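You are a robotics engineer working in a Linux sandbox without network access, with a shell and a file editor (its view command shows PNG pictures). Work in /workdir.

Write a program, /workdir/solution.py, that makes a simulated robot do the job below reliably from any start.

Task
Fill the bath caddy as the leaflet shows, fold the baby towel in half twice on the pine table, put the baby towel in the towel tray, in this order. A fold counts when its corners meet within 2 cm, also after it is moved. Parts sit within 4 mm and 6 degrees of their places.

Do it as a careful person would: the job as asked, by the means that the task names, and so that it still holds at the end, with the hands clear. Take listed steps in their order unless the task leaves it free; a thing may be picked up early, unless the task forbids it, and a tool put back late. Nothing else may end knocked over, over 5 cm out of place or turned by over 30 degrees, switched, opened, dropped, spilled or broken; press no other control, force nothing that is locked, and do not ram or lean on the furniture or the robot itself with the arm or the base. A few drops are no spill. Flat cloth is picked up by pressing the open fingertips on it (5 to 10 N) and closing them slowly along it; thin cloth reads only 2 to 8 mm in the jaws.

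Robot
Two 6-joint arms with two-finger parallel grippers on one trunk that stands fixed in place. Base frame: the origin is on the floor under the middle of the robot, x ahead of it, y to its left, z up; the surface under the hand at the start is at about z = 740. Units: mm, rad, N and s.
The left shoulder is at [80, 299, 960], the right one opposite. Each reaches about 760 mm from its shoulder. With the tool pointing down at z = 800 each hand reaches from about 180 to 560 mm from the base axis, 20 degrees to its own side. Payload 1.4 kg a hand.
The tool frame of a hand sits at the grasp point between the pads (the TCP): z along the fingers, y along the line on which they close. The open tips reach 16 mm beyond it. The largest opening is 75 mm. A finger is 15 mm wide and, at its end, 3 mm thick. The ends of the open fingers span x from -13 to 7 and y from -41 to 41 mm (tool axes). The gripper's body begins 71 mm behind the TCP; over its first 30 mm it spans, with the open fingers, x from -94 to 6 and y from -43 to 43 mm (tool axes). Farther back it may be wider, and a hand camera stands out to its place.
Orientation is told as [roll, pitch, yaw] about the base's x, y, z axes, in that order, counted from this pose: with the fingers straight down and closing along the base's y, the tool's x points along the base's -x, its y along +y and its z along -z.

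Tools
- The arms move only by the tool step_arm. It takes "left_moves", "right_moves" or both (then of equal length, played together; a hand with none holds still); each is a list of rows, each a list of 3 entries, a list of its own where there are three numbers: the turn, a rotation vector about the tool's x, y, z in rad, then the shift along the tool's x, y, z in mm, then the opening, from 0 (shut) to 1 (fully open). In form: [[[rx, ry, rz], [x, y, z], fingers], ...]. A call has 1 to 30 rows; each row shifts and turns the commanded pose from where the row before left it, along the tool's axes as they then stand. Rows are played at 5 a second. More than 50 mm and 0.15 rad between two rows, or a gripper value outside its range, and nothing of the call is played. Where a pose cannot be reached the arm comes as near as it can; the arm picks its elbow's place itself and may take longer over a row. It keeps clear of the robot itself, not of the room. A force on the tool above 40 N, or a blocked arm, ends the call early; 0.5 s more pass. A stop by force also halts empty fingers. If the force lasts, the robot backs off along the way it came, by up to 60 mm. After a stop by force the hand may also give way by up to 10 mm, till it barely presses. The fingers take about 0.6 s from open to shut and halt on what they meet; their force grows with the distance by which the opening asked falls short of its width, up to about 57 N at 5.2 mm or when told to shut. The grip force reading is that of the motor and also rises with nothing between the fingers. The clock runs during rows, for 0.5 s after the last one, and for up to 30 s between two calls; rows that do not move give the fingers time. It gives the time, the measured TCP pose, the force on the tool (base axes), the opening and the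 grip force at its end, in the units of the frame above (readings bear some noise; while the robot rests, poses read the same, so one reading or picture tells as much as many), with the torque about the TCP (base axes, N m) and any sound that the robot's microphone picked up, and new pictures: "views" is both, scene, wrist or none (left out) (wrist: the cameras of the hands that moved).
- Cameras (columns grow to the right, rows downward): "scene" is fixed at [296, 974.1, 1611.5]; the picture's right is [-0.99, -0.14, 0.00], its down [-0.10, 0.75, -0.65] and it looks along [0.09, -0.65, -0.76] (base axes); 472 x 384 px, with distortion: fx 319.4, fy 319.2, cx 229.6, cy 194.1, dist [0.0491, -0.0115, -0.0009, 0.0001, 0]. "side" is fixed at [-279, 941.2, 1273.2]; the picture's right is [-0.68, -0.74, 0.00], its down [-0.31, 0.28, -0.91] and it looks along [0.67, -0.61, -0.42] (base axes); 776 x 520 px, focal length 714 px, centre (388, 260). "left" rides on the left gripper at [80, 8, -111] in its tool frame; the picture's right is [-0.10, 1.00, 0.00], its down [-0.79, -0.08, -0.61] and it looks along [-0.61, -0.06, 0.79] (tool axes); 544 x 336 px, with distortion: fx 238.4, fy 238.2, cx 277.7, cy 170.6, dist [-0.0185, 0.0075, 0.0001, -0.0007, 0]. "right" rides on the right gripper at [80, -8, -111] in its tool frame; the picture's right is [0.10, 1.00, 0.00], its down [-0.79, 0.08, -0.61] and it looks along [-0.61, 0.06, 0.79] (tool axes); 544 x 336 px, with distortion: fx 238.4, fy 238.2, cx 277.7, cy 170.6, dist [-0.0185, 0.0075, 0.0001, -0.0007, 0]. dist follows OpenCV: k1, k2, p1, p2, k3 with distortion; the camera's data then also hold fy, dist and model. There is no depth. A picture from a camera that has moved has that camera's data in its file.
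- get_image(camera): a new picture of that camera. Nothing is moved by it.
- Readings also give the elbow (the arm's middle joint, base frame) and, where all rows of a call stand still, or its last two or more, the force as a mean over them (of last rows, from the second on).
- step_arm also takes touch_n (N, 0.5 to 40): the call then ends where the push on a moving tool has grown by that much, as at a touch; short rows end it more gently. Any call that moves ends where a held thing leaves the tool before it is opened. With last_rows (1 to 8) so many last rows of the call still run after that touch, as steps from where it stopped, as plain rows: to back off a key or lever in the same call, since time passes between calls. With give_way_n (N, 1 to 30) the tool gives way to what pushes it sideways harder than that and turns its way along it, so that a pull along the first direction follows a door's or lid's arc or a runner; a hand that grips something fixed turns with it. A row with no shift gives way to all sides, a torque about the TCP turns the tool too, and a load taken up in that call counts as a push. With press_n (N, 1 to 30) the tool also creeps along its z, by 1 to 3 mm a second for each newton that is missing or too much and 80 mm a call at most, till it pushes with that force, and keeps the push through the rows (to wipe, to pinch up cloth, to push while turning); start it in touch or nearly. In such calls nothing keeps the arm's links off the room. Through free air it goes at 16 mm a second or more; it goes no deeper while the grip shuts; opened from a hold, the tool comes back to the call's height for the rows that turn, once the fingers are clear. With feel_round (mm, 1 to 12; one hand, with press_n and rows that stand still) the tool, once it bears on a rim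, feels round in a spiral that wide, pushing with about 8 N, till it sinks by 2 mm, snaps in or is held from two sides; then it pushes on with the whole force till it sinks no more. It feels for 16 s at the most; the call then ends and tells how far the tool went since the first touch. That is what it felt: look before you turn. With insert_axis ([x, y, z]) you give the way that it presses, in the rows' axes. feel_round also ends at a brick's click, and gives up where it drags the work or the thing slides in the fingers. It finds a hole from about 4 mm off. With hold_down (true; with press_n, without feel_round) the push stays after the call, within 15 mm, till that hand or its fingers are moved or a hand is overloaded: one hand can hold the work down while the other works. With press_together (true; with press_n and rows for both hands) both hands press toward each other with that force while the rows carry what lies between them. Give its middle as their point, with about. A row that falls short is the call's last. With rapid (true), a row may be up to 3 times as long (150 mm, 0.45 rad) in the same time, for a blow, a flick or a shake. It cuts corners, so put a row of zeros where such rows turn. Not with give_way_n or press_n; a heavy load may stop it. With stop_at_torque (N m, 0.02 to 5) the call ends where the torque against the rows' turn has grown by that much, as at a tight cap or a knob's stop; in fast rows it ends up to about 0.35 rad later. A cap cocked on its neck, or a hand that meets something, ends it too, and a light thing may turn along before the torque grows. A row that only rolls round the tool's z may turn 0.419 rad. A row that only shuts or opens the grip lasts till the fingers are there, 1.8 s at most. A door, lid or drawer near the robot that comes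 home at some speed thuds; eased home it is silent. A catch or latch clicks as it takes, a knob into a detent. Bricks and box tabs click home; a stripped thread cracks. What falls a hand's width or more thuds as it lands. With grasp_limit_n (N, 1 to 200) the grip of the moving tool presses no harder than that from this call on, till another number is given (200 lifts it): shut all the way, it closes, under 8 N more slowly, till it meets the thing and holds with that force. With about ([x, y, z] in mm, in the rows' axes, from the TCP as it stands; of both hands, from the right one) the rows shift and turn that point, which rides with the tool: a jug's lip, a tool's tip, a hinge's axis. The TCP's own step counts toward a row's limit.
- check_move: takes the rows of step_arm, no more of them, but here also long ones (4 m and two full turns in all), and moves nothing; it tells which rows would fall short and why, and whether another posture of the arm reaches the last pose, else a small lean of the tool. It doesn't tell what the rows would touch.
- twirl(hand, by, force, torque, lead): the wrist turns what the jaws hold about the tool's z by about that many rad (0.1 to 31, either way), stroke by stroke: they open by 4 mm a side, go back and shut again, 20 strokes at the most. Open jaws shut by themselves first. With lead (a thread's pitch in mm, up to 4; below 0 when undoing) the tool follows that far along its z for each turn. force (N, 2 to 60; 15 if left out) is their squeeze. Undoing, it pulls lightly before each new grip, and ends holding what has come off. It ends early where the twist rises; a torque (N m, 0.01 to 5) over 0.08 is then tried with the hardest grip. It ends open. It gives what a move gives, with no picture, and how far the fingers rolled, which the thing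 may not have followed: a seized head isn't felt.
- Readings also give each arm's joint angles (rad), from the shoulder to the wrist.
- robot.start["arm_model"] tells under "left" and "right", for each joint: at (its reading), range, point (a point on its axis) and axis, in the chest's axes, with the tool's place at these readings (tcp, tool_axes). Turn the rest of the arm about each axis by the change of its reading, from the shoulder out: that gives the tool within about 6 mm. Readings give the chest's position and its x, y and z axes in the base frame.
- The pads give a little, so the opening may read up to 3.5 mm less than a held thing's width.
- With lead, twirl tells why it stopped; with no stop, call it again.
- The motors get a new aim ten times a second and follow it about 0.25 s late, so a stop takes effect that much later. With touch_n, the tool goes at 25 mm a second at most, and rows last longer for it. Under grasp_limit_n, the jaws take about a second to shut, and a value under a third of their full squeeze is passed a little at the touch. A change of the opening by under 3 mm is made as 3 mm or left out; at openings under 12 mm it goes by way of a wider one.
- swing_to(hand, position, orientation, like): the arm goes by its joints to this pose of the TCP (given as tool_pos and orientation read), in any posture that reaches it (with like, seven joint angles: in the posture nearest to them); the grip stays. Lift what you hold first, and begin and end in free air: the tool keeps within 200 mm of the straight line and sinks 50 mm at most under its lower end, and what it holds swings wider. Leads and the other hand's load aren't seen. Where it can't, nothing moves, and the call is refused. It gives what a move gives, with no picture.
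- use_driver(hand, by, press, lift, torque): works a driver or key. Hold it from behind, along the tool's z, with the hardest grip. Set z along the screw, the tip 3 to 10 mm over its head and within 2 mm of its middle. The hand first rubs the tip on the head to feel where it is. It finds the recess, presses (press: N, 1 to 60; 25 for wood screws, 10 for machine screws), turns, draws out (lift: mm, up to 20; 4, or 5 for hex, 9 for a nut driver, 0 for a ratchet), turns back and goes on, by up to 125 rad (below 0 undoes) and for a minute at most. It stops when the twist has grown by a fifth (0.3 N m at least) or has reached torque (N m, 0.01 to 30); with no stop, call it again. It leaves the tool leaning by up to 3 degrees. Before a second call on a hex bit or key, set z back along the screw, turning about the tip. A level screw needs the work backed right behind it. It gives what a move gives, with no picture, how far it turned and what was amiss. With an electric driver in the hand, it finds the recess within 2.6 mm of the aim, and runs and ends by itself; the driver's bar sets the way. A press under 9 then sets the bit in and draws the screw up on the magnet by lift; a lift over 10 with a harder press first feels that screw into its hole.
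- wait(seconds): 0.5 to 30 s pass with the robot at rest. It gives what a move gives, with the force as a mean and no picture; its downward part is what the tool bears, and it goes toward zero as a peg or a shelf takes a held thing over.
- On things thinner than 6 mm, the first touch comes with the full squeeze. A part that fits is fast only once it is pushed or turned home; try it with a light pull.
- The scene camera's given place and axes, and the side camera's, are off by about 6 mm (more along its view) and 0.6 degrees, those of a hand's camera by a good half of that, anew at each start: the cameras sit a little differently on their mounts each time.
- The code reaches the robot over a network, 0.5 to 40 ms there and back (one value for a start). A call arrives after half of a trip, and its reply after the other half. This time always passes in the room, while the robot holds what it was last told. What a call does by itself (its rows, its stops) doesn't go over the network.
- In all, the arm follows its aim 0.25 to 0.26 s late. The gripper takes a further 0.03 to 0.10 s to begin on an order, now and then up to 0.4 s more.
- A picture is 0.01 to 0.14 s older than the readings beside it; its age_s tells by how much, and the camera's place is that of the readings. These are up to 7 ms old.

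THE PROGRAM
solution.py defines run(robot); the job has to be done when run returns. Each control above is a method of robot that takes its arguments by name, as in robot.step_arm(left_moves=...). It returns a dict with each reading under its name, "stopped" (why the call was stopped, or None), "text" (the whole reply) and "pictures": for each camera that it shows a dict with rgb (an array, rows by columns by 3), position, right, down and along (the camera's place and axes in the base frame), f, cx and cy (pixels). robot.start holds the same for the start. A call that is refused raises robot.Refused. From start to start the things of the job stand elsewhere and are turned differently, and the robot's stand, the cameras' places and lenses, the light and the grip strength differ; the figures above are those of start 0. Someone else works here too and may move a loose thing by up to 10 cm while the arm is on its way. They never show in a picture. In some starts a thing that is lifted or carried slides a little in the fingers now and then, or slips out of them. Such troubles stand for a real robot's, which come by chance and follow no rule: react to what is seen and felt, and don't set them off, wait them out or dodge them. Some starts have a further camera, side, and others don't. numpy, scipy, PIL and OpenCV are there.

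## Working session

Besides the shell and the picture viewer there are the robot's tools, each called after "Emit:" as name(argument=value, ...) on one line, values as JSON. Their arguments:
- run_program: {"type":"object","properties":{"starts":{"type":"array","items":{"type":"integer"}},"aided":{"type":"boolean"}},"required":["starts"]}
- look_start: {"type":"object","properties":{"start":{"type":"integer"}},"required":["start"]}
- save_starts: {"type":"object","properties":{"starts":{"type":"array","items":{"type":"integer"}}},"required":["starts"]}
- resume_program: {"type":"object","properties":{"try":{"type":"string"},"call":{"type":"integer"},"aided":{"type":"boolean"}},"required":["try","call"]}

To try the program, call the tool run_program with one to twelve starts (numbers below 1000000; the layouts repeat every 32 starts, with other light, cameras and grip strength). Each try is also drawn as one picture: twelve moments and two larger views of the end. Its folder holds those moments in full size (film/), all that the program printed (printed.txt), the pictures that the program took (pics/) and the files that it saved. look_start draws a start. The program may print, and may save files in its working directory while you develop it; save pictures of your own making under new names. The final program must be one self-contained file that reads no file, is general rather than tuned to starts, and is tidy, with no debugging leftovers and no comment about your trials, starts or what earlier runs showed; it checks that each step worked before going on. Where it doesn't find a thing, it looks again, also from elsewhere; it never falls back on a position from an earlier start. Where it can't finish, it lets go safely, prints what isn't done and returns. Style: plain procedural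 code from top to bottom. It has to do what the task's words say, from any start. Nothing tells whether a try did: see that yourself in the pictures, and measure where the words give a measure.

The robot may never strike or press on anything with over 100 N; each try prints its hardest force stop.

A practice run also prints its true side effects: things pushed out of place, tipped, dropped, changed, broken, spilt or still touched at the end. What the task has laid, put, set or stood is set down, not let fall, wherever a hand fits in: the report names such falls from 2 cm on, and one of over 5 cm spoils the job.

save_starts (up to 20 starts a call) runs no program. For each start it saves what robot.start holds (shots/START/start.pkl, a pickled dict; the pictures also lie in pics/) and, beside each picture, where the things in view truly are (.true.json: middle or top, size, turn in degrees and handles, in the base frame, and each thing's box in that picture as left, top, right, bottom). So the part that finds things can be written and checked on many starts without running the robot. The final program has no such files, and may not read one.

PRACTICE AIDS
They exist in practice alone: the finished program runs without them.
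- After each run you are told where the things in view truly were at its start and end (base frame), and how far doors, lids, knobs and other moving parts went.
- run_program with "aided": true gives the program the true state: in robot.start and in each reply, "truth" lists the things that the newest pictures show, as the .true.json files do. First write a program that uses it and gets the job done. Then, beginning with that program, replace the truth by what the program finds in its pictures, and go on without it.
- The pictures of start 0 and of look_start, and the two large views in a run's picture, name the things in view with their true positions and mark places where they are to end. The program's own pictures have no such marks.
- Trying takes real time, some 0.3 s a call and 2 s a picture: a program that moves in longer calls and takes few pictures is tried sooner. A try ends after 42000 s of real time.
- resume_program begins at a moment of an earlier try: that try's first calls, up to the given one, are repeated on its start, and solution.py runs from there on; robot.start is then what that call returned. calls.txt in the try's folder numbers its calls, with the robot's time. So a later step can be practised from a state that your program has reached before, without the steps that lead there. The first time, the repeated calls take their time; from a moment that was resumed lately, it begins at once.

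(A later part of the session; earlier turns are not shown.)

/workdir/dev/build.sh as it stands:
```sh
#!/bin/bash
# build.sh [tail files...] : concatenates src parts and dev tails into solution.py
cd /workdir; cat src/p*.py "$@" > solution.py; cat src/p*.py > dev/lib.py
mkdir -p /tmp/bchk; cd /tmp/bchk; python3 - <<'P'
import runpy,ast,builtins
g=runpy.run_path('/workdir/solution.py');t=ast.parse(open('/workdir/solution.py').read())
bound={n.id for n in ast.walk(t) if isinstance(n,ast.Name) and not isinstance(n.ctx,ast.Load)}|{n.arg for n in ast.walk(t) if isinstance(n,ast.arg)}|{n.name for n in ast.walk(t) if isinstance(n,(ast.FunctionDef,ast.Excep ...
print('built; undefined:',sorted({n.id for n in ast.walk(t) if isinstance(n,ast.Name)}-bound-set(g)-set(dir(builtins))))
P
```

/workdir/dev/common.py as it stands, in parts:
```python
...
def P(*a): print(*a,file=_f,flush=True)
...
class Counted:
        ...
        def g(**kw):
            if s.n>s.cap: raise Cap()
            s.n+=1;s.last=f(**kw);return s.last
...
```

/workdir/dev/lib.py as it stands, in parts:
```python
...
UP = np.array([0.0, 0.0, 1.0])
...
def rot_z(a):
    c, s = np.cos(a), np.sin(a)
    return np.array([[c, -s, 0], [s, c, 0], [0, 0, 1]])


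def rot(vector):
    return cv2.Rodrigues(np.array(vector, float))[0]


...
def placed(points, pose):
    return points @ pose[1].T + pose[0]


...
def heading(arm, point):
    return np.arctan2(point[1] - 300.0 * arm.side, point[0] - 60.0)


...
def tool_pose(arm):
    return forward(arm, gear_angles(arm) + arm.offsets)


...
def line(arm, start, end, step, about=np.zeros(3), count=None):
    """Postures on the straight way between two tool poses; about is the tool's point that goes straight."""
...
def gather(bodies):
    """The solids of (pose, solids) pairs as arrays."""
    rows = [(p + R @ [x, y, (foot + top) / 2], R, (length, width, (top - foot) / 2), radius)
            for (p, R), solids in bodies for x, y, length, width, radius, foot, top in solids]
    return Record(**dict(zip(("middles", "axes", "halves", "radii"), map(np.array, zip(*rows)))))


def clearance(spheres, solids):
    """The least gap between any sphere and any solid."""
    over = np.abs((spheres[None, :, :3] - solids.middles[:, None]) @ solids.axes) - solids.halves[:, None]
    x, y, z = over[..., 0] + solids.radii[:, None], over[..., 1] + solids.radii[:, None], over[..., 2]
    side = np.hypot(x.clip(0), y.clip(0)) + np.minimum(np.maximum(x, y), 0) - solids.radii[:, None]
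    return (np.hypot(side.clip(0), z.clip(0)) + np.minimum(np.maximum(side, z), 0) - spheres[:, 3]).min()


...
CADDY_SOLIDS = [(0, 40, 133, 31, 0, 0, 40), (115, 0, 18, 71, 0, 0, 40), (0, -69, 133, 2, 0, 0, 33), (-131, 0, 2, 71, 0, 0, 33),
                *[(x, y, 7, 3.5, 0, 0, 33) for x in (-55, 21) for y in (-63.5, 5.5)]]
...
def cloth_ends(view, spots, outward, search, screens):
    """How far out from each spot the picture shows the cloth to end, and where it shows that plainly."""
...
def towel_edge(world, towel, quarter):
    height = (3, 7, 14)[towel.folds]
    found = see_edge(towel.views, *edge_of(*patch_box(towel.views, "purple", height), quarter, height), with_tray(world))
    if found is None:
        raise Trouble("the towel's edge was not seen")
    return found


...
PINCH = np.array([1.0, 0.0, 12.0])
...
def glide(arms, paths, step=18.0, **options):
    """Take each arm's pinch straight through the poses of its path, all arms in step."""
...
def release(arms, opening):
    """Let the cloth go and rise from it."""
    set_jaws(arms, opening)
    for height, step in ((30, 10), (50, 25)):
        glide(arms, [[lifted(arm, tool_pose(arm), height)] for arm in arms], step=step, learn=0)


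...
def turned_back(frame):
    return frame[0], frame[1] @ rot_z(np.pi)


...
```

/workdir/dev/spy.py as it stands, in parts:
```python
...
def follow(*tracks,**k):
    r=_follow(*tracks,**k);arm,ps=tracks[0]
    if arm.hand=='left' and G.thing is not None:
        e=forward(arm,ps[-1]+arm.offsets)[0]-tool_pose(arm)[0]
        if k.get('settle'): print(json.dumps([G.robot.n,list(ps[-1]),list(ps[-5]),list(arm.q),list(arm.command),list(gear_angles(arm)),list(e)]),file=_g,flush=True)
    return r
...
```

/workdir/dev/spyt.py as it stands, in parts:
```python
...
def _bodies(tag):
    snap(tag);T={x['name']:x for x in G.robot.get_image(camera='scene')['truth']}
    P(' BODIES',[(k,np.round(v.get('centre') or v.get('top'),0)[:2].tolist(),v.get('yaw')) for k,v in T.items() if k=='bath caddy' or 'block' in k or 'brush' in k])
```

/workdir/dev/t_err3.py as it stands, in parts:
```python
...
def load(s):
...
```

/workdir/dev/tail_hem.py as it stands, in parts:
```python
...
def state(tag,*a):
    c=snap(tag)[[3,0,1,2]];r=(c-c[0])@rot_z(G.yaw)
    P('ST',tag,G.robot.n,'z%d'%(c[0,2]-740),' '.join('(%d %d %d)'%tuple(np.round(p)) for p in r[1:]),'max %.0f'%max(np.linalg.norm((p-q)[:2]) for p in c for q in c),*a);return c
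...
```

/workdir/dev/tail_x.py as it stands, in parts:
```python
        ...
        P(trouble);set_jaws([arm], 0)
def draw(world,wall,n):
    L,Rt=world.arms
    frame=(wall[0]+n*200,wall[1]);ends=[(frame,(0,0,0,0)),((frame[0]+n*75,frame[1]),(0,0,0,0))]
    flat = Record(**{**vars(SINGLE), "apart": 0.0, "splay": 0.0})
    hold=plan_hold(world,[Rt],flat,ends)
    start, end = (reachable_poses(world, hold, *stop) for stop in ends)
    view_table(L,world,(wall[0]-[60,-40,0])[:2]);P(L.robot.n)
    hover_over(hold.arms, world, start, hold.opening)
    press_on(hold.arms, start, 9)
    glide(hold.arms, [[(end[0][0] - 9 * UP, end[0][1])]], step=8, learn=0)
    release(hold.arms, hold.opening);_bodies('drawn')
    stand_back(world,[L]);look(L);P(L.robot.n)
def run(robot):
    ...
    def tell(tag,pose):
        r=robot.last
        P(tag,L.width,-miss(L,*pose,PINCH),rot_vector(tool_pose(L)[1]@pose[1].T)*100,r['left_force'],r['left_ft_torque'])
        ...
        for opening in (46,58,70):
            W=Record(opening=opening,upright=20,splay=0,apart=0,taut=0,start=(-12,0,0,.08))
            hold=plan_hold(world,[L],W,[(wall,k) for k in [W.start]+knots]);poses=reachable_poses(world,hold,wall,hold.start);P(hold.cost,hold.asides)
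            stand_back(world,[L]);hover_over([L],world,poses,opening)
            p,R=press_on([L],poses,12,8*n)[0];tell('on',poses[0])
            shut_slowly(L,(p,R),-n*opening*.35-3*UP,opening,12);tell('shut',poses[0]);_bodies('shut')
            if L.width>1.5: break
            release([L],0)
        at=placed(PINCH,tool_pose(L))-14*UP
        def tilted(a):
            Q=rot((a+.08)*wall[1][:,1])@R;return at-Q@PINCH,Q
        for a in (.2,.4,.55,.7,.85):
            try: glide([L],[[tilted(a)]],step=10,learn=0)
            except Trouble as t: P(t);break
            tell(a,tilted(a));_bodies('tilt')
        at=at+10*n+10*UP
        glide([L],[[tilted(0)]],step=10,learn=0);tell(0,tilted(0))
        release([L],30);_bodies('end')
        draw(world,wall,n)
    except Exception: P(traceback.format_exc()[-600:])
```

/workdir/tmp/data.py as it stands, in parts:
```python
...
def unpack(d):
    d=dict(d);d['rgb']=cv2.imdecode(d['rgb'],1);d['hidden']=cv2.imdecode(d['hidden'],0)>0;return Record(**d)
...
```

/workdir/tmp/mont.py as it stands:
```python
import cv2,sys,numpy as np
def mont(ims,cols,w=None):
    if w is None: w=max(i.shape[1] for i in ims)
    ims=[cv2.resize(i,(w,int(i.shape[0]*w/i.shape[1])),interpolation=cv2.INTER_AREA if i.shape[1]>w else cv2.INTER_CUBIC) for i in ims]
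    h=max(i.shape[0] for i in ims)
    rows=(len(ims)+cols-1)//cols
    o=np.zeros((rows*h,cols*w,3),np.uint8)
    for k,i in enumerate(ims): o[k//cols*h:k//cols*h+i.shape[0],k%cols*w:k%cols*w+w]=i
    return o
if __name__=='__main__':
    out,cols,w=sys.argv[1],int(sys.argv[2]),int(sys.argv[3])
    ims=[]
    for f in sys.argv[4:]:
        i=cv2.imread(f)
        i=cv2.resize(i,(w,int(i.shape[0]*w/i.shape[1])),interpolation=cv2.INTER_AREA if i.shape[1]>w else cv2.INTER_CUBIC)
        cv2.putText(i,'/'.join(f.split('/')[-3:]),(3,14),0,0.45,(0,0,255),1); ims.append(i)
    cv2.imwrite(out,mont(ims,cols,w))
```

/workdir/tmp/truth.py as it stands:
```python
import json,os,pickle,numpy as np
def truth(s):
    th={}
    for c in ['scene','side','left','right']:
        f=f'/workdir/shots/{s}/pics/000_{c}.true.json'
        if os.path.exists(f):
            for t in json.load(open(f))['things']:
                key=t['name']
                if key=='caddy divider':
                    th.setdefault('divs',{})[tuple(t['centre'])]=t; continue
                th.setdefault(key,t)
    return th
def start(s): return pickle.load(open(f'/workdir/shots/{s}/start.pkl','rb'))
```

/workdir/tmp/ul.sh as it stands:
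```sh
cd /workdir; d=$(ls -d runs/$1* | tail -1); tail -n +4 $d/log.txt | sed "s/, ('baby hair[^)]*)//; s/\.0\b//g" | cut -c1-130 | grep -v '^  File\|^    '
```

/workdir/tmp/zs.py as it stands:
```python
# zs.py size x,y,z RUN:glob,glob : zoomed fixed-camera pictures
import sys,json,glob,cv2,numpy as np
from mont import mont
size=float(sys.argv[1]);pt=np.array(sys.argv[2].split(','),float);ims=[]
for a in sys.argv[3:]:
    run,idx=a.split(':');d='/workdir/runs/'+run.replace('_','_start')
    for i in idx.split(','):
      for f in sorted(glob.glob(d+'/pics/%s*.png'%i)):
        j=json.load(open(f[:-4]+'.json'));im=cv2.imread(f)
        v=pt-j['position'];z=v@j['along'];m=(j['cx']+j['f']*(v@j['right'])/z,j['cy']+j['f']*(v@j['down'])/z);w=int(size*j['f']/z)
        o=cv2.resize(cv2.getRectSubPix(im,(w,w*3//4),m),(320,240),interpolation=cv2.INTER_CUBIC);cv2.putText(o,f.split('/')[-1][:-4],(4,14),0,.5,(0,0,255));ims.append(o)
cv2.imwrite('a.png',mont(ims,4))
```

Emit:
resume_program(try="119_start36", call=689, aided=true)

```text
start 36: the program ran to its end; ended at 1221 s after 68 calls; force stops 0; side effects: none; picture: runs/127_start36/film.png
truly, at the start (base frame, mm): bath caddy middle [539.0, 335.0, 760.0], turned -95.0 degrees; bath foam bottle middle [460.0, 696.0, 802.0], turned -129.0 degrees; shampoo bottle middle [263.0, 418.0, 799.0], turned -34.0 degrees; body milk bottle middle [398.0, 594.0, 794.0], turned -154.0 degrees; massage oil bottle middle [353.0, 758.0, 789.0], turned 15.0 degrees; caddy divider middle [390.0, 489.0, 769.0], turned -122.0 degrees; caddy divider middle [362.0, 444.0, 769.0], turned -122.0 degrees; baby soap middle [248.0, 296.0, 752.0], turned -93.0 degrees; cream jar middle [630.0, 552.0, 763.0], turned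 -100.0 degrees; little duck middle [358.0, 310.0, 764.0], turned -79.0 degrees; baby hairbrush middle [251.0, 207.0, 805.0], turned -80.0 degrees; bath thermometer middle [311.0, 221.0, 797.0], turned -80.0 degrees; baby towel middle [388.0, 58.0, 745.0], its own corners [[225.0, 191.0, 748.0], [216.0, -66.0, 743.0], [552.0, -55.0, 743.0], [561.0, 172.0, 743.0]], 95% lying open; pine table top [595.0, 200.0, 740.0], turned -90.0 degrees; towel tray top [491.0, -267.0, 744.0], turned -57.0 degrees; brush block middle [281.0, 215.0, 756.0], turned -80.0 degrees
truly, at the end (base frame, mm): bath caddy middle [539.0, 335.0, 760.0], turned -95.0 degrees; bath foam bottle middle [588.0, 432.0, 808.0], turned -158.0 degrees; shampoo bottle middle [584.0, 377.0, 805.0], turned -58.0 degrees; body milk bottle middle [578.0, 321.0, 800.0], turned -137.0 degrees; massage oil bottle middle [574.0, 265.0, 795.0], turned -52.0 degrees; caddy divider middle [514.0, 392.0, 769.0], turned -95.0 degrees; caddy divider middle [507.0, 317.0, 769.0], turned -95.0 degrees; baby soap middle [519.0, 431.0, 758.0], turned 85.0 degrees; cream jar middle [513.0, 355.0, 769.0], turned -55.0 degrees; little duck middle [505.0, 278.0, 770.0], turned -92.0 degrees; baby hairbrush middle [494.0, 219.0, 806.0], turned -95.0 degrees; bath thermometer middle [563.0, 216.0, 798.0], turned -50.0 degrees; baby towel middle [359.0, 28.0, 743.0], its own corners [[183.0, 135.0, 748.0], [203.0, -118.0, 743.0], [536.0, -85.0, 743.0], [515.0, 173.0, 743.0]], 100% lying open; pine table top [595.0, 200.0, 740.0], turned -90.0 degrees; towel tray top [491.0, -267.0, 744.0], turned -57.0 degrees; brush block middle [282.0, 207.0, 756.0], turned -76.0 degrees
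```

```bash
cd /workdir; bash tmp/ul.sh 127 | sed "s/('bath caddy[^)]*)//; s/ 743//g"; cd tmp; python3 zs.py 330 270,180,770 127_36:*side
```

```text
 EDGE 710 [394.7 176.1] yaw -4.3 half 168.7 moved [9.9 2.7] true [(0, -1, -161), (3, -8, 166)]
gap -0.5413497414273216 -144.37579153407853 -146.66360354449662
[250.7 187. . ]
3.8900000000000157 [np.float64(0.2500000000000009)]
TUCK 8
on 45.3 [-0.8 -0.5  3.5] [-0.6  0.1 -0.6] [1, 2.1, 16.7] [0.1, -0.05, 0.03]
shut 5 [-3.7  7.7  4.2] [-2.9  1.5  1. ] [4.6, -7, 10.7] [0.29, 0.07, 0.03]
SNAP shut 718 [231 176 750 211 -48 546 -64 554 179] 760 0.95
 BODIES [, ('brush block', [284, 202], -75)]
0.2 4.7 [-2.   0.7 17.2] [0.4 3.1 1.6] [1.8, 0.4, 18.5] [0.46, 0.11, 0.01]
SNAP tilt 721 [230 178 749 210 -48 546 -64 552 181] 761 0.95
 BODIES [, ('brush block', [282, 206], -75)]
0.4 4.7 [-1.3 -8.  14.1] [-3.1  4.3  3.7] [1.5, -0.9, 10.5] [0.3, 0.15, 0.02]
SNAP tilt 724 [227 166 211 -48 546 -64 551 183] 758 0.94
 BODIES [, ('brush block', [282, 206], -75)]
0.55 4.7 [ -1.7 -12.3  17. ] [-5.2  4.2  3.5] [1.1, -3.5, 12.8] [0.37, 0.2, 0]
SNAP tilt 727 [226 160 210 -49 546 -64 550 184] 760 0.94
 BODIES [, ('brush block', [282, 206], -76)]
0.7 4.7 [ -1.5 -14.4  21.7] [-6.5  5.4  4. ] [-5.1, -3, 14.2] [0.54, -0.32, 0.11]
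SNAP tilt 730 [224 152 211 -49 546 -64 548 185] 766 0.93
 BODIES [, ('brush block', [282, 206], -76)]
REGAIN 732 left None [  12.2   64.2  -17.1 -103.4  -89.    13.7]
the arms fell short of their goal
0 4.7 [ 2.5 -8.5  7.7] [-3.2  0.6  1. ] [-3.7, 3.2, 5.9] [-0.22, -0.01, -0.09]
 pre 734
SNAP end 738 [219 175 752 211 -52 546 -65 545 188] 765 0.96
 BODIES [, ('brush block', [282, 207], -76)]
743
 pre 748
SNAP drawn 752 [ 183  135  748  203 -118   536  -85   515  173 ] 751 1
 BODIES [, ('brush block', [282, 207], -76)]
757
```

Emit:
resume_program(try="079_start1", call=73, aided=true)

```text
start 1: the program ran to its end; ended at 197 s after 65 calls; force stops 0; side effects: none; picture: runs/128_start1/film.png
truly, at the start (base frame, mm): bath caddy middle [515.0, 324.0, 760.0], turned -81.0 degrees; bath foam bottle middle [493.0, 675.0, 802.0], turned 38.0 degrees; shampoo bottle middle [398.0, 644.0, 799.0], turned 143.0 degrees; body milk bottle middle [370.0, 428.0, 794.0], turned -31.0 degrees; massage oil bottle middle [635.0, 515.0, 789.0], turned -174.0 degrees; caddy divider middle [264.0, 499.0, 769.0], turned -57.0 degrees; caddy divider middle [292.0, 456.0, 769.0], turned -57.0 degrees; baby soap middle [316.0, 587.0, 752.0], turned 131.0 degrees; cream jar middle [560.0, 583.0, 763.0], turned -170.0 degrees; little duck middle [320.0, 318.0, 764.0], turned 78.0 degrees; baby hairbrush middle [310.0, 212.0, 805.0], turned -81.0 degrees; bath thermometer middle [371.0, 225.0, 797.0], turned -81.0 degrees; baby towel middle [442.0, 63.0, 745.0], its own corners [[269.0, 186.0, 743.0], [280.0, -73.0, 743.0], [615.0, -36.0, 743.0], [604.0, 191.0, 743.0]], 96% lying open; pine table top [595.0, 200.0, 740.0], turned -90.0 degrees; towel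 tray top [474.0, -237.0, 744.0], turned -87.0 degrees; slotted block middle [278.0, 478.0, 750.0], turned -57.0 degrees
truly, at the end (base frame, mm): bath caddy middle [516.0, 323.0, 760.0], turned -80.0 degrees; bath foam bottle middle [493.0, 675.0, 802.0], turned 38.0 degrees; shampoo bottle middle [398.0, 644.0, 799.0], turned 143.0 degrees; body milk bottle middle [370.0, 428.0, 794.0], turned -31.0 degrees; massage oil bottle middle [635.0, 515.0, 789.0], turned -174.0 degrees; caddy divider middle [264.0, 499.0, 769.0], turned -57.0 degrees; caddy divider middle [292.0, 456.0, 769.0], turned -57.0 degrees; baby soap middle [316.0, 587.0, 752.0], turned 131.0 degrees; cream jar middle [560.0, 583.0, 763.0], turned -170.0 degrees; little duck middle [320.0, 318.0, 764.0], turned 78.0 degrees; baby hairbrush middle [310.0, 212.0, 805.0], turned -81.0 degrees; bath thermometer middle [371.0, 225.0, 797.0], turned -81.0 degrees; baby towel middle [448.0, 57.0, 744.0], its own corners [[282.0, 178.0, 743.0], [288.0, -80.0, 743.0], [622.0, -60.0, 743.0], [595.0, 197.0, 743.0]], 98% lying open; pine table top [595.0, 200.0, 740.0], turned -90.0 degrees; towel tray top [474.0, -237.0, 744.0], turned -87.0 degrees; brush block middle [340.0, 220.0, 756.0], turned -81.0 degrees
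```

```bash
cd /workdir; bash tmp/ul.sh 128 | sed "s/, ('brush.*//; s/ 743//g" | grep -v "515, 324"
```

```text
gap -3.2151663339732686 42.12732727130836 36.79532602503167
[476.2 183.8. ]
4.372261972497637 [np.float64(0.05000000000000071)]
TUCK 8
on 45.9 [-2.1 -0.8  5.7] [-0.5 -0.3  0.1] [11.8, -4, 11.7] [0.24, -0.01, 0.04]
shut 6.3 [-1.3 15.3  7.6] [ 1.6 -1.8 -1. ] [11.2, -6.6, 5.7] [0.18, -0.05, 0.06]
SNAP shut 98 [271 186 293 -66 612 -35 599 200] 758 0.91
0.2 3.3 [ 0.1  2.3 16.3] [ 0.9 -0.   0.7] [10.7, -2, 4.9] [0.25, 0.07, 0.09]
SNAP tilt 101 [271 186 294 -65 611 -35 596 199] 759 0.9
0.4 3 [-0.1 -4.4 17.1] [-1.6  1.5  2.1] [5.8, -1, 10.5] [0.61, 0.04, 0.11]
SNAP tilt 104 [273 186 294 -66 611 -36 596 199] 758 0.91
0.55 3 [ 1.9 -4.8 23.7] [-1.6  1.3  2.2] [2.2, -0.5, 12.1] [0.79, 0.12, 0.03]
SNAP tilt 107 [275 187 294 -66 611 -37 596 199] 763 0.9
 BODIES [('bath caddy', [515, 323], -81)
0.7 3.6 [ 2.8 -5.2 28.5] [-0.7  1.5  2.6] [0.5, -0.1, 12] [1.07, 0.11, 0.04]
SNAP tilt 110 [278 188 294 -66 612 -37 596 199] 767 0.9
 BODIES [('bath caddy', [515, 323], -81)
0.85 3.6 [ 4.4 -4.2 34.1] [-3.1  2.3  2.7] [-12.5, -1.2, 13.4] [1.07, -0.14, 0.09]
SNAP tilt 113 [280 188 294 -65 612 -37 596 199] 773 0.88
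 BODIES [('bath caddy', [516, 323], -80)
0 2.6 [3.4 0.7 7.7] [-1.3 -1.  -0.1] [-12.8, 5.3, 3.9] [-0.27, -0.06, -0.08]
 pre 115
SNAP end 119 [280 188 294 -65 612 -38 594 198] 765 0.9
 BODIES [('bath caddy', [516, 323], -80)
124
 pre 129
SNAP drawn 133 [282 178 288 -80 622 -60 595 197] 764 0.98
 BODIES [('bath caddy', [516, 323], -80)]
138
```

```bash
cd /workdir/tmp; python3 zs.py 220 477,170,765 128_1:1[1-9]?_side,16?_left; ls ../runs/128_start1/pics/*left.png | tail -3
```

```text
../runs/128_start1/pics/106_left.png
../runs/128_start1/pics/147_left.png
../runs/128_start1/pics/163_left.png
```

View /workdir/tmp/a.png

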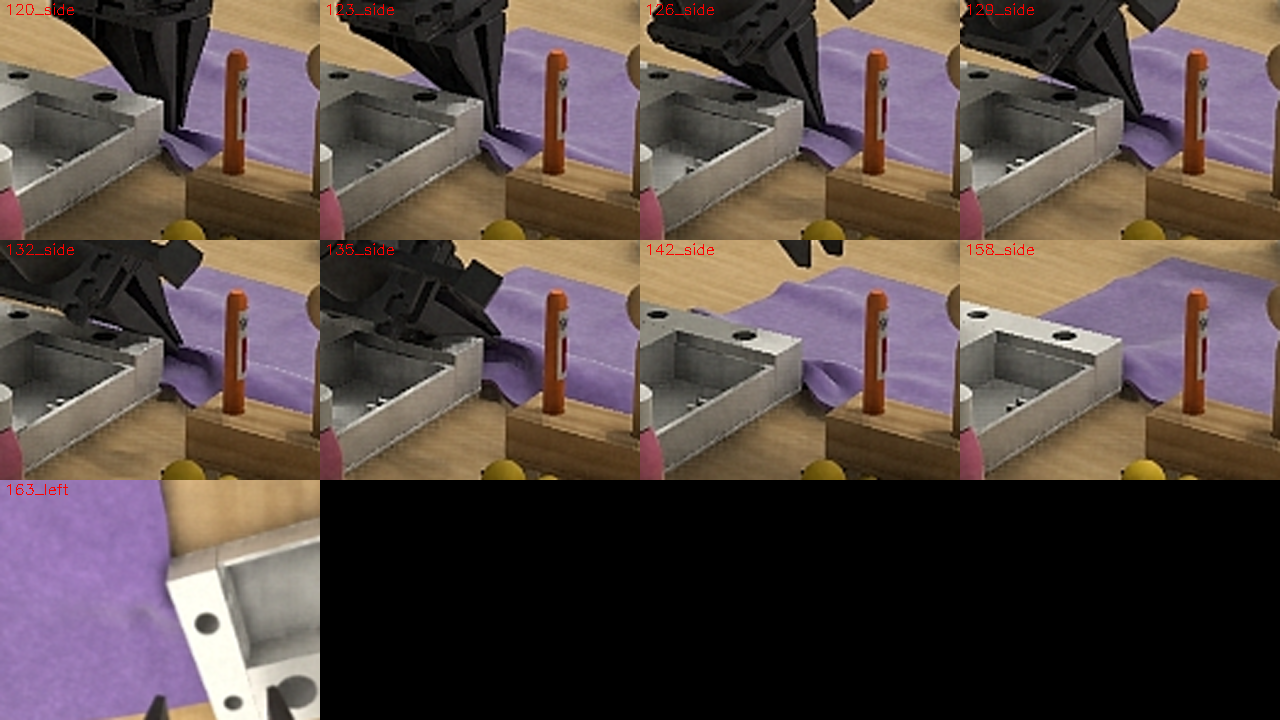

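```bash
cd /workdir && python3 - <<'E'
s=open('dev/tail_x.py').read()
a=s.index("        at=placed(PINCH,tool_pose(L))");b=s.index("        release([L],30)")
s=s[:a]+"""        at=placed(PINCH,tool_pose(L));down=-(UP+.3*rot_z(heading(L,at))[:,0])
        def tilted(a,d):
            Q=rot((a+.08)*wall[1][:,1])@R;return at+d*down-Q@PINCH,Q
        last=tilted(-.08,14)
        for a,d in ((.1,24),(.3,45),(.45,58),(.6,60),(.7,60)):
            try: follow((L,line(L,last,tilted(a,d),10,PINCH)),learn=0);last=tilted(a,d)
            except Trouble as t: P(t);break
            tell(a,tilted(a,0));_bodies('tilt')
        at=at+10*n
        glide([L],[[tilted(.6,0),tilted(0,0)]],step=10,learn=0);tell(0,tilted(0,0))
"""+s[b:]
s=s.replace("draw(world,wall,n)\n    except","draw(world,turned_back(edge),n)\n    except")
open('dev/tail_x.py','w').write(s)
E
dev/build.sh dev/common.py dev/spy.py dev/spyt.py dev/tail_x.py
```

```text
built; undefined: ['RESUME']
```

Emit:
resume_program(try="079_start1", call=73, aided=true)

```text
start 1: the program ran to its end; ended at 218 s after 77 calls; force stops 0; side effects: none; picture: runs/129_start1/film.png
truly, at the start (base frame, mm): bath caddy middle [515.0, 324.0, 760.0], turned -81.0 degrees; bath foam bottle middle [493.0, 675.0, 802.0], turned 38.0 degrees; shampoo bottle middle [398.0, 644.0, 799.0], turned 143.0 degrees; body milk bottle middle [370.0, 428.0, 794.0], turned -31.0 degrees; massage oil bottle middle [635.0, 515.0, 789.0], turned -174.0 degrees; caddy divider middle [264.0, 499.0, 769.0], turned -57.0 degrees; caddy divider middle [292.0, 456.0, 769.0], turned -57.0 degrees; baby soap middle [316.0, 587.0, 752.0], turned 131.0 degrees; cream jar middle [560.0, 583.0, 763.0], turned -170.0 degrees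; little duck middle [320.0, 318.0, 764.0], turned 78.0 degrees; baby hairbrush middle [310.0, 212.0, 805.0], turned -81.0 degrees; bath thermometer middle [371.0, 225.0, 797.0], turned -81.0 degrees; baby towel middle [442.0, 63.0, 745.0], its own corners [[269.0, 186.0, 743.0], [280.0, -73.0, 743.0], [615.0, -36.0, 743.0], [604.0, 191.0, 743.0]], 96% lying open; pine table top [595.0, 200.0, 740.0], turned -90.0 degrees; towel tray top [474.0, -237.0, 744.0], turned -87.0 degrees; slotted block middle [278.0, 478.0, 750.0], turned -57.0 degrees
truly, at the end (base frame, mm): bath caddy middle [515.0, 324.0, 760.0], turned -81.0 degrees; bath foam bottle middle [493.0, 675.0, 802.0], turned 38.0 degrees; shampoo bottle middle [398.0, 644.0, 799.0], turned 143.0 degrees; body milk bottle middle [370.0, 428.0, 794.0], turned -31.0 degrees; massage oil bottle middle [635.0, 515.0, 789.0], turned -174.0 degrees; caddy divider middle [264.0, 499.0, 769.0], turned -57.0 degrees; caddy divider middle [292.0, 456.0, 769.0], turned -57.0 degrees; baby soap middle [316.0, 587.0, 752.0], turned 131.0 degrees; cream jar middle [560.0, 583.0, 763.0], turned -170.0 degrees; little duck middle [320.0, 318.0, 764.0], turned 78.0 degrees; baby hairbrush middle [310.0, 212.0, 805.0], turned -81.0 degrees; bath thermometer middle [371.0, 225.0, 797.0], turned -81.0 degrees; baby towel middle [449.0, 30.0, 743.0], its own corners [[277.0, 141.0, 743.0], [296.0, -118.0, 743.0], [631.0, -73.0, 743.0], [595.0, 181.0, 743.0]], 100% lying open; pine table top [595.0, 200.0, 740.0], turned -90.0 degrees; towel tray top [474.0, -237.0, 744.0], turned -87.0 degrees; brush block middle [340.0, 220.0, 756.0], turned -81.0 degrees
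```

```bash
cd /workdir; bash tmp/ul.sh 129 | sed "s/, ('brush.*//; s/ 743//g" | grep -v "515, 324"
```

```text
gap -2.7785601276380874 39.688201404488055 34.902644820462
[475.7 183.8. ]
4.322262485273075 [np.float64(0.05000000000000071)]
TUCK 7.999999999999999
on 45.9 [-3.6 -0.8  6.3] [-0.1  0.4 -0.1] [5.2, -2.2, 10.2] [0.13, 0.04, -0.12]
shut 0 [-3.  21.6  8. ] [ 3.9 -1.  -0.6] [11.9, -5.3, 4.1] [0.16, -0.02, 0.07]
SNAP shut 98 [270 187 280 -73 614 -36 604 193] 768 0.96
 pre 99
4.475910580048978 [np.float64(0.05000000000000071)]
TUCK 7.999999999999999
on 57.8 [-1.4 -2.2  5.6] [-0.3 -0.8 -0.2] [3.2, -1.8, 8.4] [0.27, 0, 0.02]
shut 4.6 [-0.4 19.   4.8] [ 1.  -1.1 -0.2] [12, -5.9, 3.9] [0.1, 0.08, 0.06]
SNAP shut 110 [270 187 297 -67 612 -35 601 200] 759 0.91
0.1 4.6 [-0.3  0.9 -0.2] [-0.  -2.   0.7] [11.4, -3.6, 5.3] [0.18, 0.07, 0.08]
SNAP tilt 113 [270 187 297 -67 612 -35 601 200] 759 0.91
0.3 4.6 [ 0.2 -3.7  0.3] [-3.8 -1.8  3. ] [1.1, -0.5, 19] [0.6, 0.09, 0.1]
SNAP tilt 116 [271 187 297 -67 612 -36 601 200] 759 0.9
0.45 3.3 [-1.  -6.7  2.9] [-3.8  0.2  5.6] [5.3, -1.8, 24.6] [2.16, 0.29, -0.06]
SNAP tilt 119 [274 188 296 -67 612 -36 600 200] 761 0.9
0.6 3.6 [-0.5 -8.4  6.5] [-0.8  2.6  7.5] [2.3, -4.1, 26.3] [2.95, 0.3, 0.09]
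SNAP tilt 122 [277 189 296 -67 612 -37 599 200] 765 0.9
0.7 3.3 [  1.8 -16.   14.9] [-16.8   0.9   4.8] [-7.4, 0.2, 23.9] [0.99, -0.46, 0.41]
SNAP tilt 125 [280 190 296 -68 613 -39 595 199 744] 771 0.88
0 3.3 [ 0.6 -4.6  2.2] [-2.7 -0.2  0. ] [-13.6, 4.9, 1.2] [-0.26, -0.09, -0.09]
 pre 127
SNAP end 131 [279 189 295 -67 615 -40 597 200 744] 760 0.91
136
 pre 141
SNAP drawn 145 [ 277  141   296 -118   631  -73   595  181 ] 747 1
150
```

```bash
cd /workdir; cp dev/tail_x.py dev/tail_pry.py; cd tmp; python3 gp.py | sed 's/@ */@/g' | awk '{split($3,a,"@");split($5,b,"@"); if(a[1]<12||b[1]<12) print $1,$2,$3,$4,$5,$6,$7}'; grep -n "^def " ../src/p6_caddy.py | cut -c1-70 | tr '\n' ' '; sed -n '/^def fill_caddy/,$p' ../src/p6_caddy.py;  sed -n '/^def survey/,/^def /p' ../src/p6_caddy.py ../src/p4_things.py ../src/p5_plan.py
```

```text
0 caddy 43@328 block 11@6 tray 63@291
1 caddy -3@199 block 4@23 tray 85@86
3 caddy 3@339 block 150@167 tray 78@188
4 caddy 27@337 block -4@17 tray 77@313
5 caddy -3@119 block 33@28 tray 109@251
18 caddy 4@333 block 19@0 tray 38@234
23 caddy 2@252 block 25@63 tray 57@97
25 caddy 48@167 block 7@23 tray 33@40
26 caddy 3@281 block 59@80 tray 98@171
30 caddy 3@322 block 57@75 tray 97@114
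11:def carried_spheres(arm, thing=None, held=None): 19:def travel(arm, world, pose, thing=None, held=None): 29:def levelled(pose): 33:def note_pose(world, thing, pose): 40:def refit(views, world, thing): 61:def see_caddy(view, world, caddy, spread, screens): 73:def move_caddy(world, pose): 81:def contents(world, held=(), moved=(np.zeros(3), np.eye(3))): 87:def locate_caddy(views, world): 105:def locate(views, world, tipped): 119:def survey(arm, world): 133:def as_planned(arm, world, thing, planned): 147:def back_out(arm, distance=APPROACH): 152:def holds(arm): 156:def pick_up(arm, world, thing, grasp): 179:def jaws_frame(view, grasp): 184:def hand_freedom(view, pose, grasp, shifts, turns): 191:def see_gripped(view, world, thing, grasp): 200:def axes_about(y, z): 206:def see_in_hand(view, world, thing, grasp, gripped): 222:def likeliest_error(ray, misses, rim): 237:def let_go(arm, world, thing, grasp): 245:def put_down(arm, world, thing, plan, hold): 302:def look_at_caddy(arm, world, postures): 315:def sits_right(views, world, thing, leeway): 332:def overlooks(arm, world, thing): 347:def is_in_place(arm, world, thing, leeway): 353:def lift(arm, height): 358:def set_right(arm, world, thing, plan, held): 380:def transfer(arm, world, thing, plan): 401:def recover(arm, world): 417:def fill_in(arm, world, thing): 441:def fill_caddy(arm, world): def fill_caddy(arm, world):
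    """Put all things into the caddy, look it over, and set right what doesn't sit right."""
    for attempt in range(4):
        for thing in world.things:
            if not thing.placed:
                fill_in(arm, world, thing)
        views = look_at_caddy(arm, world, calibration_postures(arm, world.caddy, 4))
        for thing in world.things:
            right = sits_right(views, world, thing, 0.92) in (True, None)
            thing.askew = not right and is_near_place(world, thing) and (thing.askew or attempt == 3)
            thing.placed = right or thing.askew
        if all(thing.placed for thing in world.things):
            return
    raise Trouble("not all things are in the caddy")
def survey(arm, world):
    """Look over the table, and from further places while a thing is missing."""
    views, world.doubted = [], False
    for places in (SURVEY, FURTHER):
        for point, yaw, lean in places:
            follow((arm, travel(arm, world, lifted(arm, (point, tool_axes(yaw, lean)), 0))), rest=2, learn=0.15)
            views.append(look(arm))
        if world.leaflet is None:
            world.leaflet = find_leaflet(views)[0]
        locate(views, world, places is FURTHER)
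        if all(thing.pose is not None for thing in world.things):
            return


def as_planned(arm, world, thing, planned):
```

```bash
cd /workdir/tmp; cat > hg.py <<'E'
from data import *
import re,os
for d in sorted(glob.glob('/workdir/runs/*_start*'),key=lambda d:(int(d.split('start')[1])%32,d)):
    run,s=d.split('/')[-1].split('_start');lay=int(s)%32
    if int(run)<76 or lay not in(1,3,4,5,18,23,25,26,30) or not os.path.exists(d+'/log.txt'): continue
    b=[l for l in open(d+'/log.txt') if l.startswith(' BOX')]
    if not b or not b[0].strip().endswith(' 0'): continue
    n=int(b[0].split()[1]);ns=sorted(int(f.split('/v')[-1][:-4]) for f in glob.glob(d+'/v[0-9]*.pkl'));ns=[k for k in ns if k<=n][-4:]
    st=sorted((int(f.split('state')[-1][:-4]),f) for f in glob.glob(d+'/state[0-9]*.pkl'));st=[f for k,f in st if k>=n]
    if len(ns)<4 or not st or ns[-1]!=n: continue
    world=pickle.load(open(st[0],'rb'))[1];views=[unpack(pickle.load(open(d+'/v%d.pkl'%k,'rb'))[0]) for k in ns]
    try: edge,half=towel_edge(world,Record(views=views,folds=0),3)
    except Exception as e: print(run,s,e);continue
    ys=np.arange(6-half,half-5,4);spots=placed(np.array([[0,y,0] for y in ys]),edge);out=-edge[1][:,0]
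    body=gather([(world.caddy,CADDY_SOLIDS)] if lay not in(4,25) else list(world.stands.values()))
    line=np.array([clearance(np.array([[*p,0]]),body) for p in spots]);o='%2d %s line %4.1f@%3.0f |'%(lay,run,line.min(),ys[line.argmin()]+half)
    for v in views:
        f,pl=cloth_ends(v,spots,out,20,None);g=np.where(pl,line-f,99);g=np.convolve(np.pad(g,1,'edge'),[1/3]*3,'valid');o+=' %5.1f@%3.0f'%(g.min(),ys[g.argmin()]+half)
    print(o)
E
python3 hg.py
```

```text
076 1 'types.SimpleNamespace' object has no attribute 'maps'
078 1 'types.SimpleNamespace' object has no attribute 'maps'
079 1 'types.SimpleNamespace' object has no attribute 'maps'
083 1 'types.SimpleNamespace' object has no attribute 'maps'
091 1 'types.SimpleNamespace' object has no attribute 'maps'
119 33 'types.SimpleNamespace' object has no attribute 'maps'
125 1 'types.SimpleNamespace' object has no attribute 'maps'
128 1 'types.SimpleNamespace' object has no attribute 'maps'
129 1 'types.SimpleNamespace' object has no attribute 'maps'
076 3 'types.SimpleNamespace' object has no attribute 'maps'
079 3 'types.SimpleNamespace' object has no attribute 'maps'
116 67 'types.SimpleNamespace' object has no attribute 'maps'
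077 4 'types.SimpleNamespace' object has no attribute 'maps'
079 4 'types.SimpleNamespace' object has no attribute 'maps'
084 4 'types.SimpleNamespace' object has no attribute 'maps'
119 36 'types.SimpleNamespace' object has no attribute 'maps'
127 36 'types.SimpleNamespace' object has no attribute 'maps'
076 5 'types.SimpleNamespace' object has no attribute 'maps'
078 5 'types.SimpleNamespace' object has no attribute 'maps'
079 5 'types.SimpleNamespace' object has no attribute 'maps'
080 5 'types.SimpleNamespace' object has no attribute 'maps'
081 5 'types.SimpleNamespace' object has no attribute 'maps'
082 5 'types.SimpleNamespace' object has no attribute 'maps'
091 5 'types.SimpleNamespace' object has no attribute 'maps'
119 37 'types.SimpleNamespace' object has no attribute 'maps'
121 5 'types.SimpleNamespace' object has no attribute 'maps'
122 5 'types.SimpleNamespace' object has no attribute 'maps'
076 18 'types.SimpleNamespace' object has no attribute 'maps'
077 18 'types.SimpleNamespace' object has no attribute 'maps'
079 18 'types.SimpleNamespace' object has no attribute 'maps'
116 82 'types.SimpleNamespace' object has no attribute 'maps'
118 50 'types.SimpleNamespace' object has no attribute 'maps'
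079 23 'types.SimpleNamespace' object has no attribute 'maps'
093 23 'types.SimpleNamespace' object has no attribute 'maps'
104 23 'types.SimpleNamespace' object has no attribute 'maps'
107 23 'types.SimpleNamespace' object has no attribute 'maps'
118 55 'types.SimpleNamespace' object has no attribute 'maps'
119 87 'types.SimpleNamespace' object has no attribute 'maps'
076 25 'types.SimpleNamespace' object has no attribute 'maps'
107 25 'types.SimpleNamespace' object has no attribute 'maps'
116 89 'types.SimpleNamespace' object has no attribute 'maps'
117 89 'types.SimpleNamespace' object has no attribute 'maps'
118 57 'types.SimpleNamespace' object has no attribute 'maps'
079 26 'types.SimpleNamespace' object has no attribute 'maps'
079 30 'types.SimpleNamespace' object has no attribute 'maps'
```

```bash
cd /workdir/tmp; grep -n "def unpack" -A3 data.py; sed -i 's/^    try: edge,half/    for v in views: v.maps={}\n    try: edge,half/' hg.py; python3 hg.py
```

```text
7:def unpack(d):
8-    d=dict(d);d['rgb']=cv2.imdecode(d['rgb'],1);d['hidden']=cv2.imdecode(d['hidden'],0)>0;return Record(**d)
9-def pack(v):
10-    d={k:x for k,x in vars(v).items() if k in('rgb','hidden','p','R','focal','centre','dist','tool','angles')};d['rgb']=cv2.imencode('.png',v.rgb)[1];d['hidden']=cv2.imencode('.png',v.hidden.astype(np.uint8))[1];return d
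076 1 'types.SimpleNamespace' object has no attribute 'hsv'
078 1 'types.SimpleNamespace' object has no attribute 'hsv'
079 1 'types.SimpleNamespace' object has no attribute 'hsv'
083 1 'types.SimpleNamespace' object has no attribute 'hsv'
091 1 'types.SimpleNamespace' object has no attribute 'hsv'
119 33 'types.SimpleNamespace' object has no attribute 'hsv'
125 1 'types.SimpleNamespace' object has no attribute 'hsv'
128 1 'types.SimpleNamespace' object has no attribute 'hsv'
129 1 'types.SimpleNamespace' object has no attribute 'hsv'
076 3 'types.SimpleNamespace' object has no attribute 'hsv'
079 3 'types.SimpleNamespace' object has no attribute 'hsv'
116 67 'types.SimpleNamespace' object has no attribute 'hsv'
077 4 'types.SimpleNamespace' object has no attribute 'hsv'
079 4 'types.SimpleNamespace' object has no attribute 'hsv'
084 4 'types.SimpleNamespace' object has no attribute 'hsv'
119 36 'types.SimpleNamespace' object has no attribute 'hsv'
127 36 'types.SimpleNamespace' object has no attribute 'hsv'
076 5 'types.SimpleNamespace' object has no attribute 'hsv'
078 5 'types.SimpleNamespace' object has no attribute 'hsv'
079 5 'types.SimpleNamespace' object has no attribute 'hsv'
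080 5 'types.SimpleNamespace' object has no attribute 'hsv'
081 5 'types.SimpleNamespace' object has no attribute 'hsv'
082 5 'types.SimpleNamespace' object has no attribute 'hsv'
091 5 'types.SimpleNamespace' object has no attribute 'hsv'
119 37 'types.SimpleNamespace' object has no attribute 'hsv'
121 5 'types.SimpleNamespace' object has no attribute 'hsv'
122 5 'types.SimpleNamespace' object has no attribute 'hsv'
076 18 'types.SimpleNamespace' object has no attribute 'hsv'
077 18 'types.SimpleNamespace' object has no attribute 'hsv'
079 18 'types.SimpleNamespace' object has no attribute 'hsv'
116 82 'types.SimpleNamespace' object has no attribute 'hsv'
118 50 'types.SimpleNamespace' object has no attribute 'hsv'
079 23 'types.SimpleNamespace' object has no attribute 'hsv'
093 23 'types.SimpleNamespace' object has no attribute 'hsv'
104 23 'types.SimpleNamespace' object has no attribute 'hsv'
107 23 'types.SimpleNamespace' object has no attribute 'hsv'
118 55 'types.SimpleNamespace' object has no attribute 'hsv'
119 87 'types.SimpleNamespace' object has no attribute 'hsv'
076 25 'types.SimpleNamespace' object has no attribute 'hsv'
107 25 'types.SimpleNamespace' object has no attribute 'hsv'
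116 89 'types.SimpleNamespace' object has no attribute 'hsv'
117 89 'types.SimpleNamespace' object has no attribute 'hsv'
118 57 'types.SimpleNamespace' object has no attribute 'hsv'
079 26 'types.SimpleNamespace' object has no attribute 'hsv'
079 30 'types.SimpleNamespace' object has no attribute 'hsv'
```

```bash
cd /workdir/tmp; grep -n "hsv" ../src/*.py | head -5; grep -n "def hand_views" -A5 data.py | cut -c1-200; sed -n '/^def look(/,/^def /p' ../src/p*.py; sed -n '/^def see_caddy/,/^def contents/p' ../src/p6_caddy.py
```

```text
../src/p3_see.py:24:    view.hsv, view.maps = cv2.split(cv2.cvtColor(view.image, cv2.COLOR_RGB2HSV)), {}
../src/p3_see.py:31:        hue, saturation, value = view.hsv
21:def hand_views(s):
22-    f='/workdir/tmp/hv%d.pkl'%s
23-    if not os.path.exists(f):
24-        d='/workdir/runs/044_start%d'%s;st=pickle.load(open(glob.glob(d+'/state*.pkl')[0],'rb'));L=Record(**st[0][0]);cad=st[1];out=[]
25-        for g in sorted(glob.glob(d+'/pics/*_left.png'))[1:10]:
26-            v=pic(g);v.hidden=gripper_mask(v.rgb);R=v.R@L.given_mount[1].T;p=v.p-R@L.given_mount[0]
def look(arm):
    """A new picture of the hand's camera, with its calibrated pose."""
    take_readings(arm, arm.robot.wait(seconds=0.5))
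    view = view_of(arm.robot.get_image(camera=arm.hand)["pictures"][arm.hand])
    view.angles, view.tool = gear_angles(arm), tool_pose(arm)
    view.p, view.R = view.tool[0] + view.tool[1] @ arm.mount[0], view.tool[1] @ arm.mount[1]
    view.hidden = gripper_mask(view.rgb)
    return balance(view)


def shifted(pose, change):
def see_caddy(view, world, caddy, spread, screens):
    """The caddy's pose as this picture shows it, from a guess; the world's caddy follows it."""
    for doubt in (spread, 8):
        fit, share, count, _ = fit_caddy(view, caddy, [doubt, doubt, doubt / 2 + 1, 8, 8, 4 * doubt], (2 * doubt + 3, 6, 4, 2, 2), screens)
        if share > 0.55 and count > 30 or share > 0.8 and count > 13:
            move_caddy(world, fit)
            return fit
    if share < 0.35 and in_sight(view, project(view, placed(CADDY_EDGES[0], caddy))).sum() > 170:
        raise Trouble("the caddy is not where it was")
    return caddy


def move_caddy(world, pose):
    level = np.r_[pose[0][:2], TABLE], rot_z(yaw_of(pose[1]))
    for thing in world.things:
        if is_near_place(world, thing):
            thing.pose = compose(level, compose(invert(world.caddy), thing.pose))
    world.caddy = level


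def contents(world, held=(), moved=(np.zeros(3), np.eye(3))):
```

```bash
cd /workdir/tmp; sed -i 's/for v in views: v.maps={}/views=[balance(v) for v in views]/; s/except Exception as e: print(run,s,e);continue/except Exception as e: print(run,s,e);break/' hg.py; python3 hg.py | grep -v " 08[0-9] \| 12[158] \| 091 " | sed 's/  */ /g'
```

```text
 1 076 line -3.0@206 | 4.3@202 -4.6@206 1.6@202 -5.6@206
 1 078 line -1.4@206 | 86.9@110 -0.1@206 -3.3@202 -3.8@202
 1 079 line -2.8@206 | 1.3@202 0.4@210 -1.3@202 -3.0@202
 1 119 line -0.9@202 | 83.7@110 -2.8@198 0.7@198 -3.8@198
 1 129 line -2.8@202 | 1.0@198 -2.3@202 -0.1@202 -3.1@202
 3 076 line 5.1@202 | 55.0@146 25.4@178 5.3@202 3.0@310
 3 079 line 4.2@202 | 56.2@146 22.0@182 5.3@202 2.1@314
 3 116 line 4.6@202 | 58.7@142 24.5@178 6.1@202 2.8@210
 4 077 line -3.0@ 14 | 8.7@ 6 -1.1@ 14 19.4@118 12.8@106
 4 079 line -2.7@ 14 | 4.9@ 6 1.2@ 18 19.6@118 16.7@106
 4 119 line -2.1@ 10 | 2.2@ 6 2.0@ 14 17.5@110 19.0@102
 4 127 line -2.1@ 10 | 1.0@ 6 2.3@ 6 18.3@114 19.8@106
 5 076 line -0.2@114 | 1.8@114 -3.7@114 2.1@114 -5.9@114
 5 078 line 1.4@114 | 52.8@ 62 -2.3@118 1.8@114 -5.2@114
 5 079 line 0.3@114 | 2.5@114 -3.5@114 1.5@114 -5.5@114
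 5 119 line -0.8@118 | 51.9@ 62 -4.5@118 1.4@118 -3.5@118
 5 122 line -0.8@114 | 2.9@114 -8.0@114 1.4@114 -6.1@114
18 076 line 8.7@330 | 5.8@330 19.0@314 7.0@330 14.8@322
18 077 line 9.5@330 | 7.0@330 18.5@318 7.7@330 12.7@330
18 079 line 8.5@330 | 6.7@330 23.1@310 6.2@330 12.7@322
18 116 line 8.4@330 | 5.7@330 23.8@314 6.6@330 14.3@318
18 118 line 7.8@330 | 4.8@330 19.8@318 4.5@330 14.7@322
23 079 line 5.5@250 | 3.7@114 2.7@130 4.3@118 3.8@146
23 093 line 6.6@250 | 4.7@110 2.9@138 4.5@170 2.2@146
23 104 line 5.1@254 | 3.5@114 7.1@142 4.3@130 4.1@158
23 107 line 5.2@250 | 3.3@114 1.5@138 4.2@114 2.1@150
23 118 line 4.6@254 | 3.8@114 2.0@138 4.3@150 0.8@150
23 119 line 7.2@254 | 5.5@114 9.5@146 5.4@118 5.2@166
25 076 line 11.4@ 18 | 6.8@ 18 11.6@ 22 13.1@114 16.8@118
25 107 line 10.4@ 18 | 7.3@ 18 11.2@ 22 14.9@118 16.6@114
25 116 line 12.3@ 18 | 6.4@ 18 13.2@ 22 14.6@118 16.8@122
25 117 line 15.3@ 6 | 9.6@ 6 15.6@ 6 16.8@ 86 20.4@ 86
25 118 line 12.2@ 18 | 6.7@ 18 12.3@ 22 13.1@114 17.7@118
26 079 line 7.3@282 | 3.9@282 13.3@202 5.9@278 7.9@198
30 079 line 7.1@322 | 12.3@234 19.8@178 10.3@298 6.2@310
```

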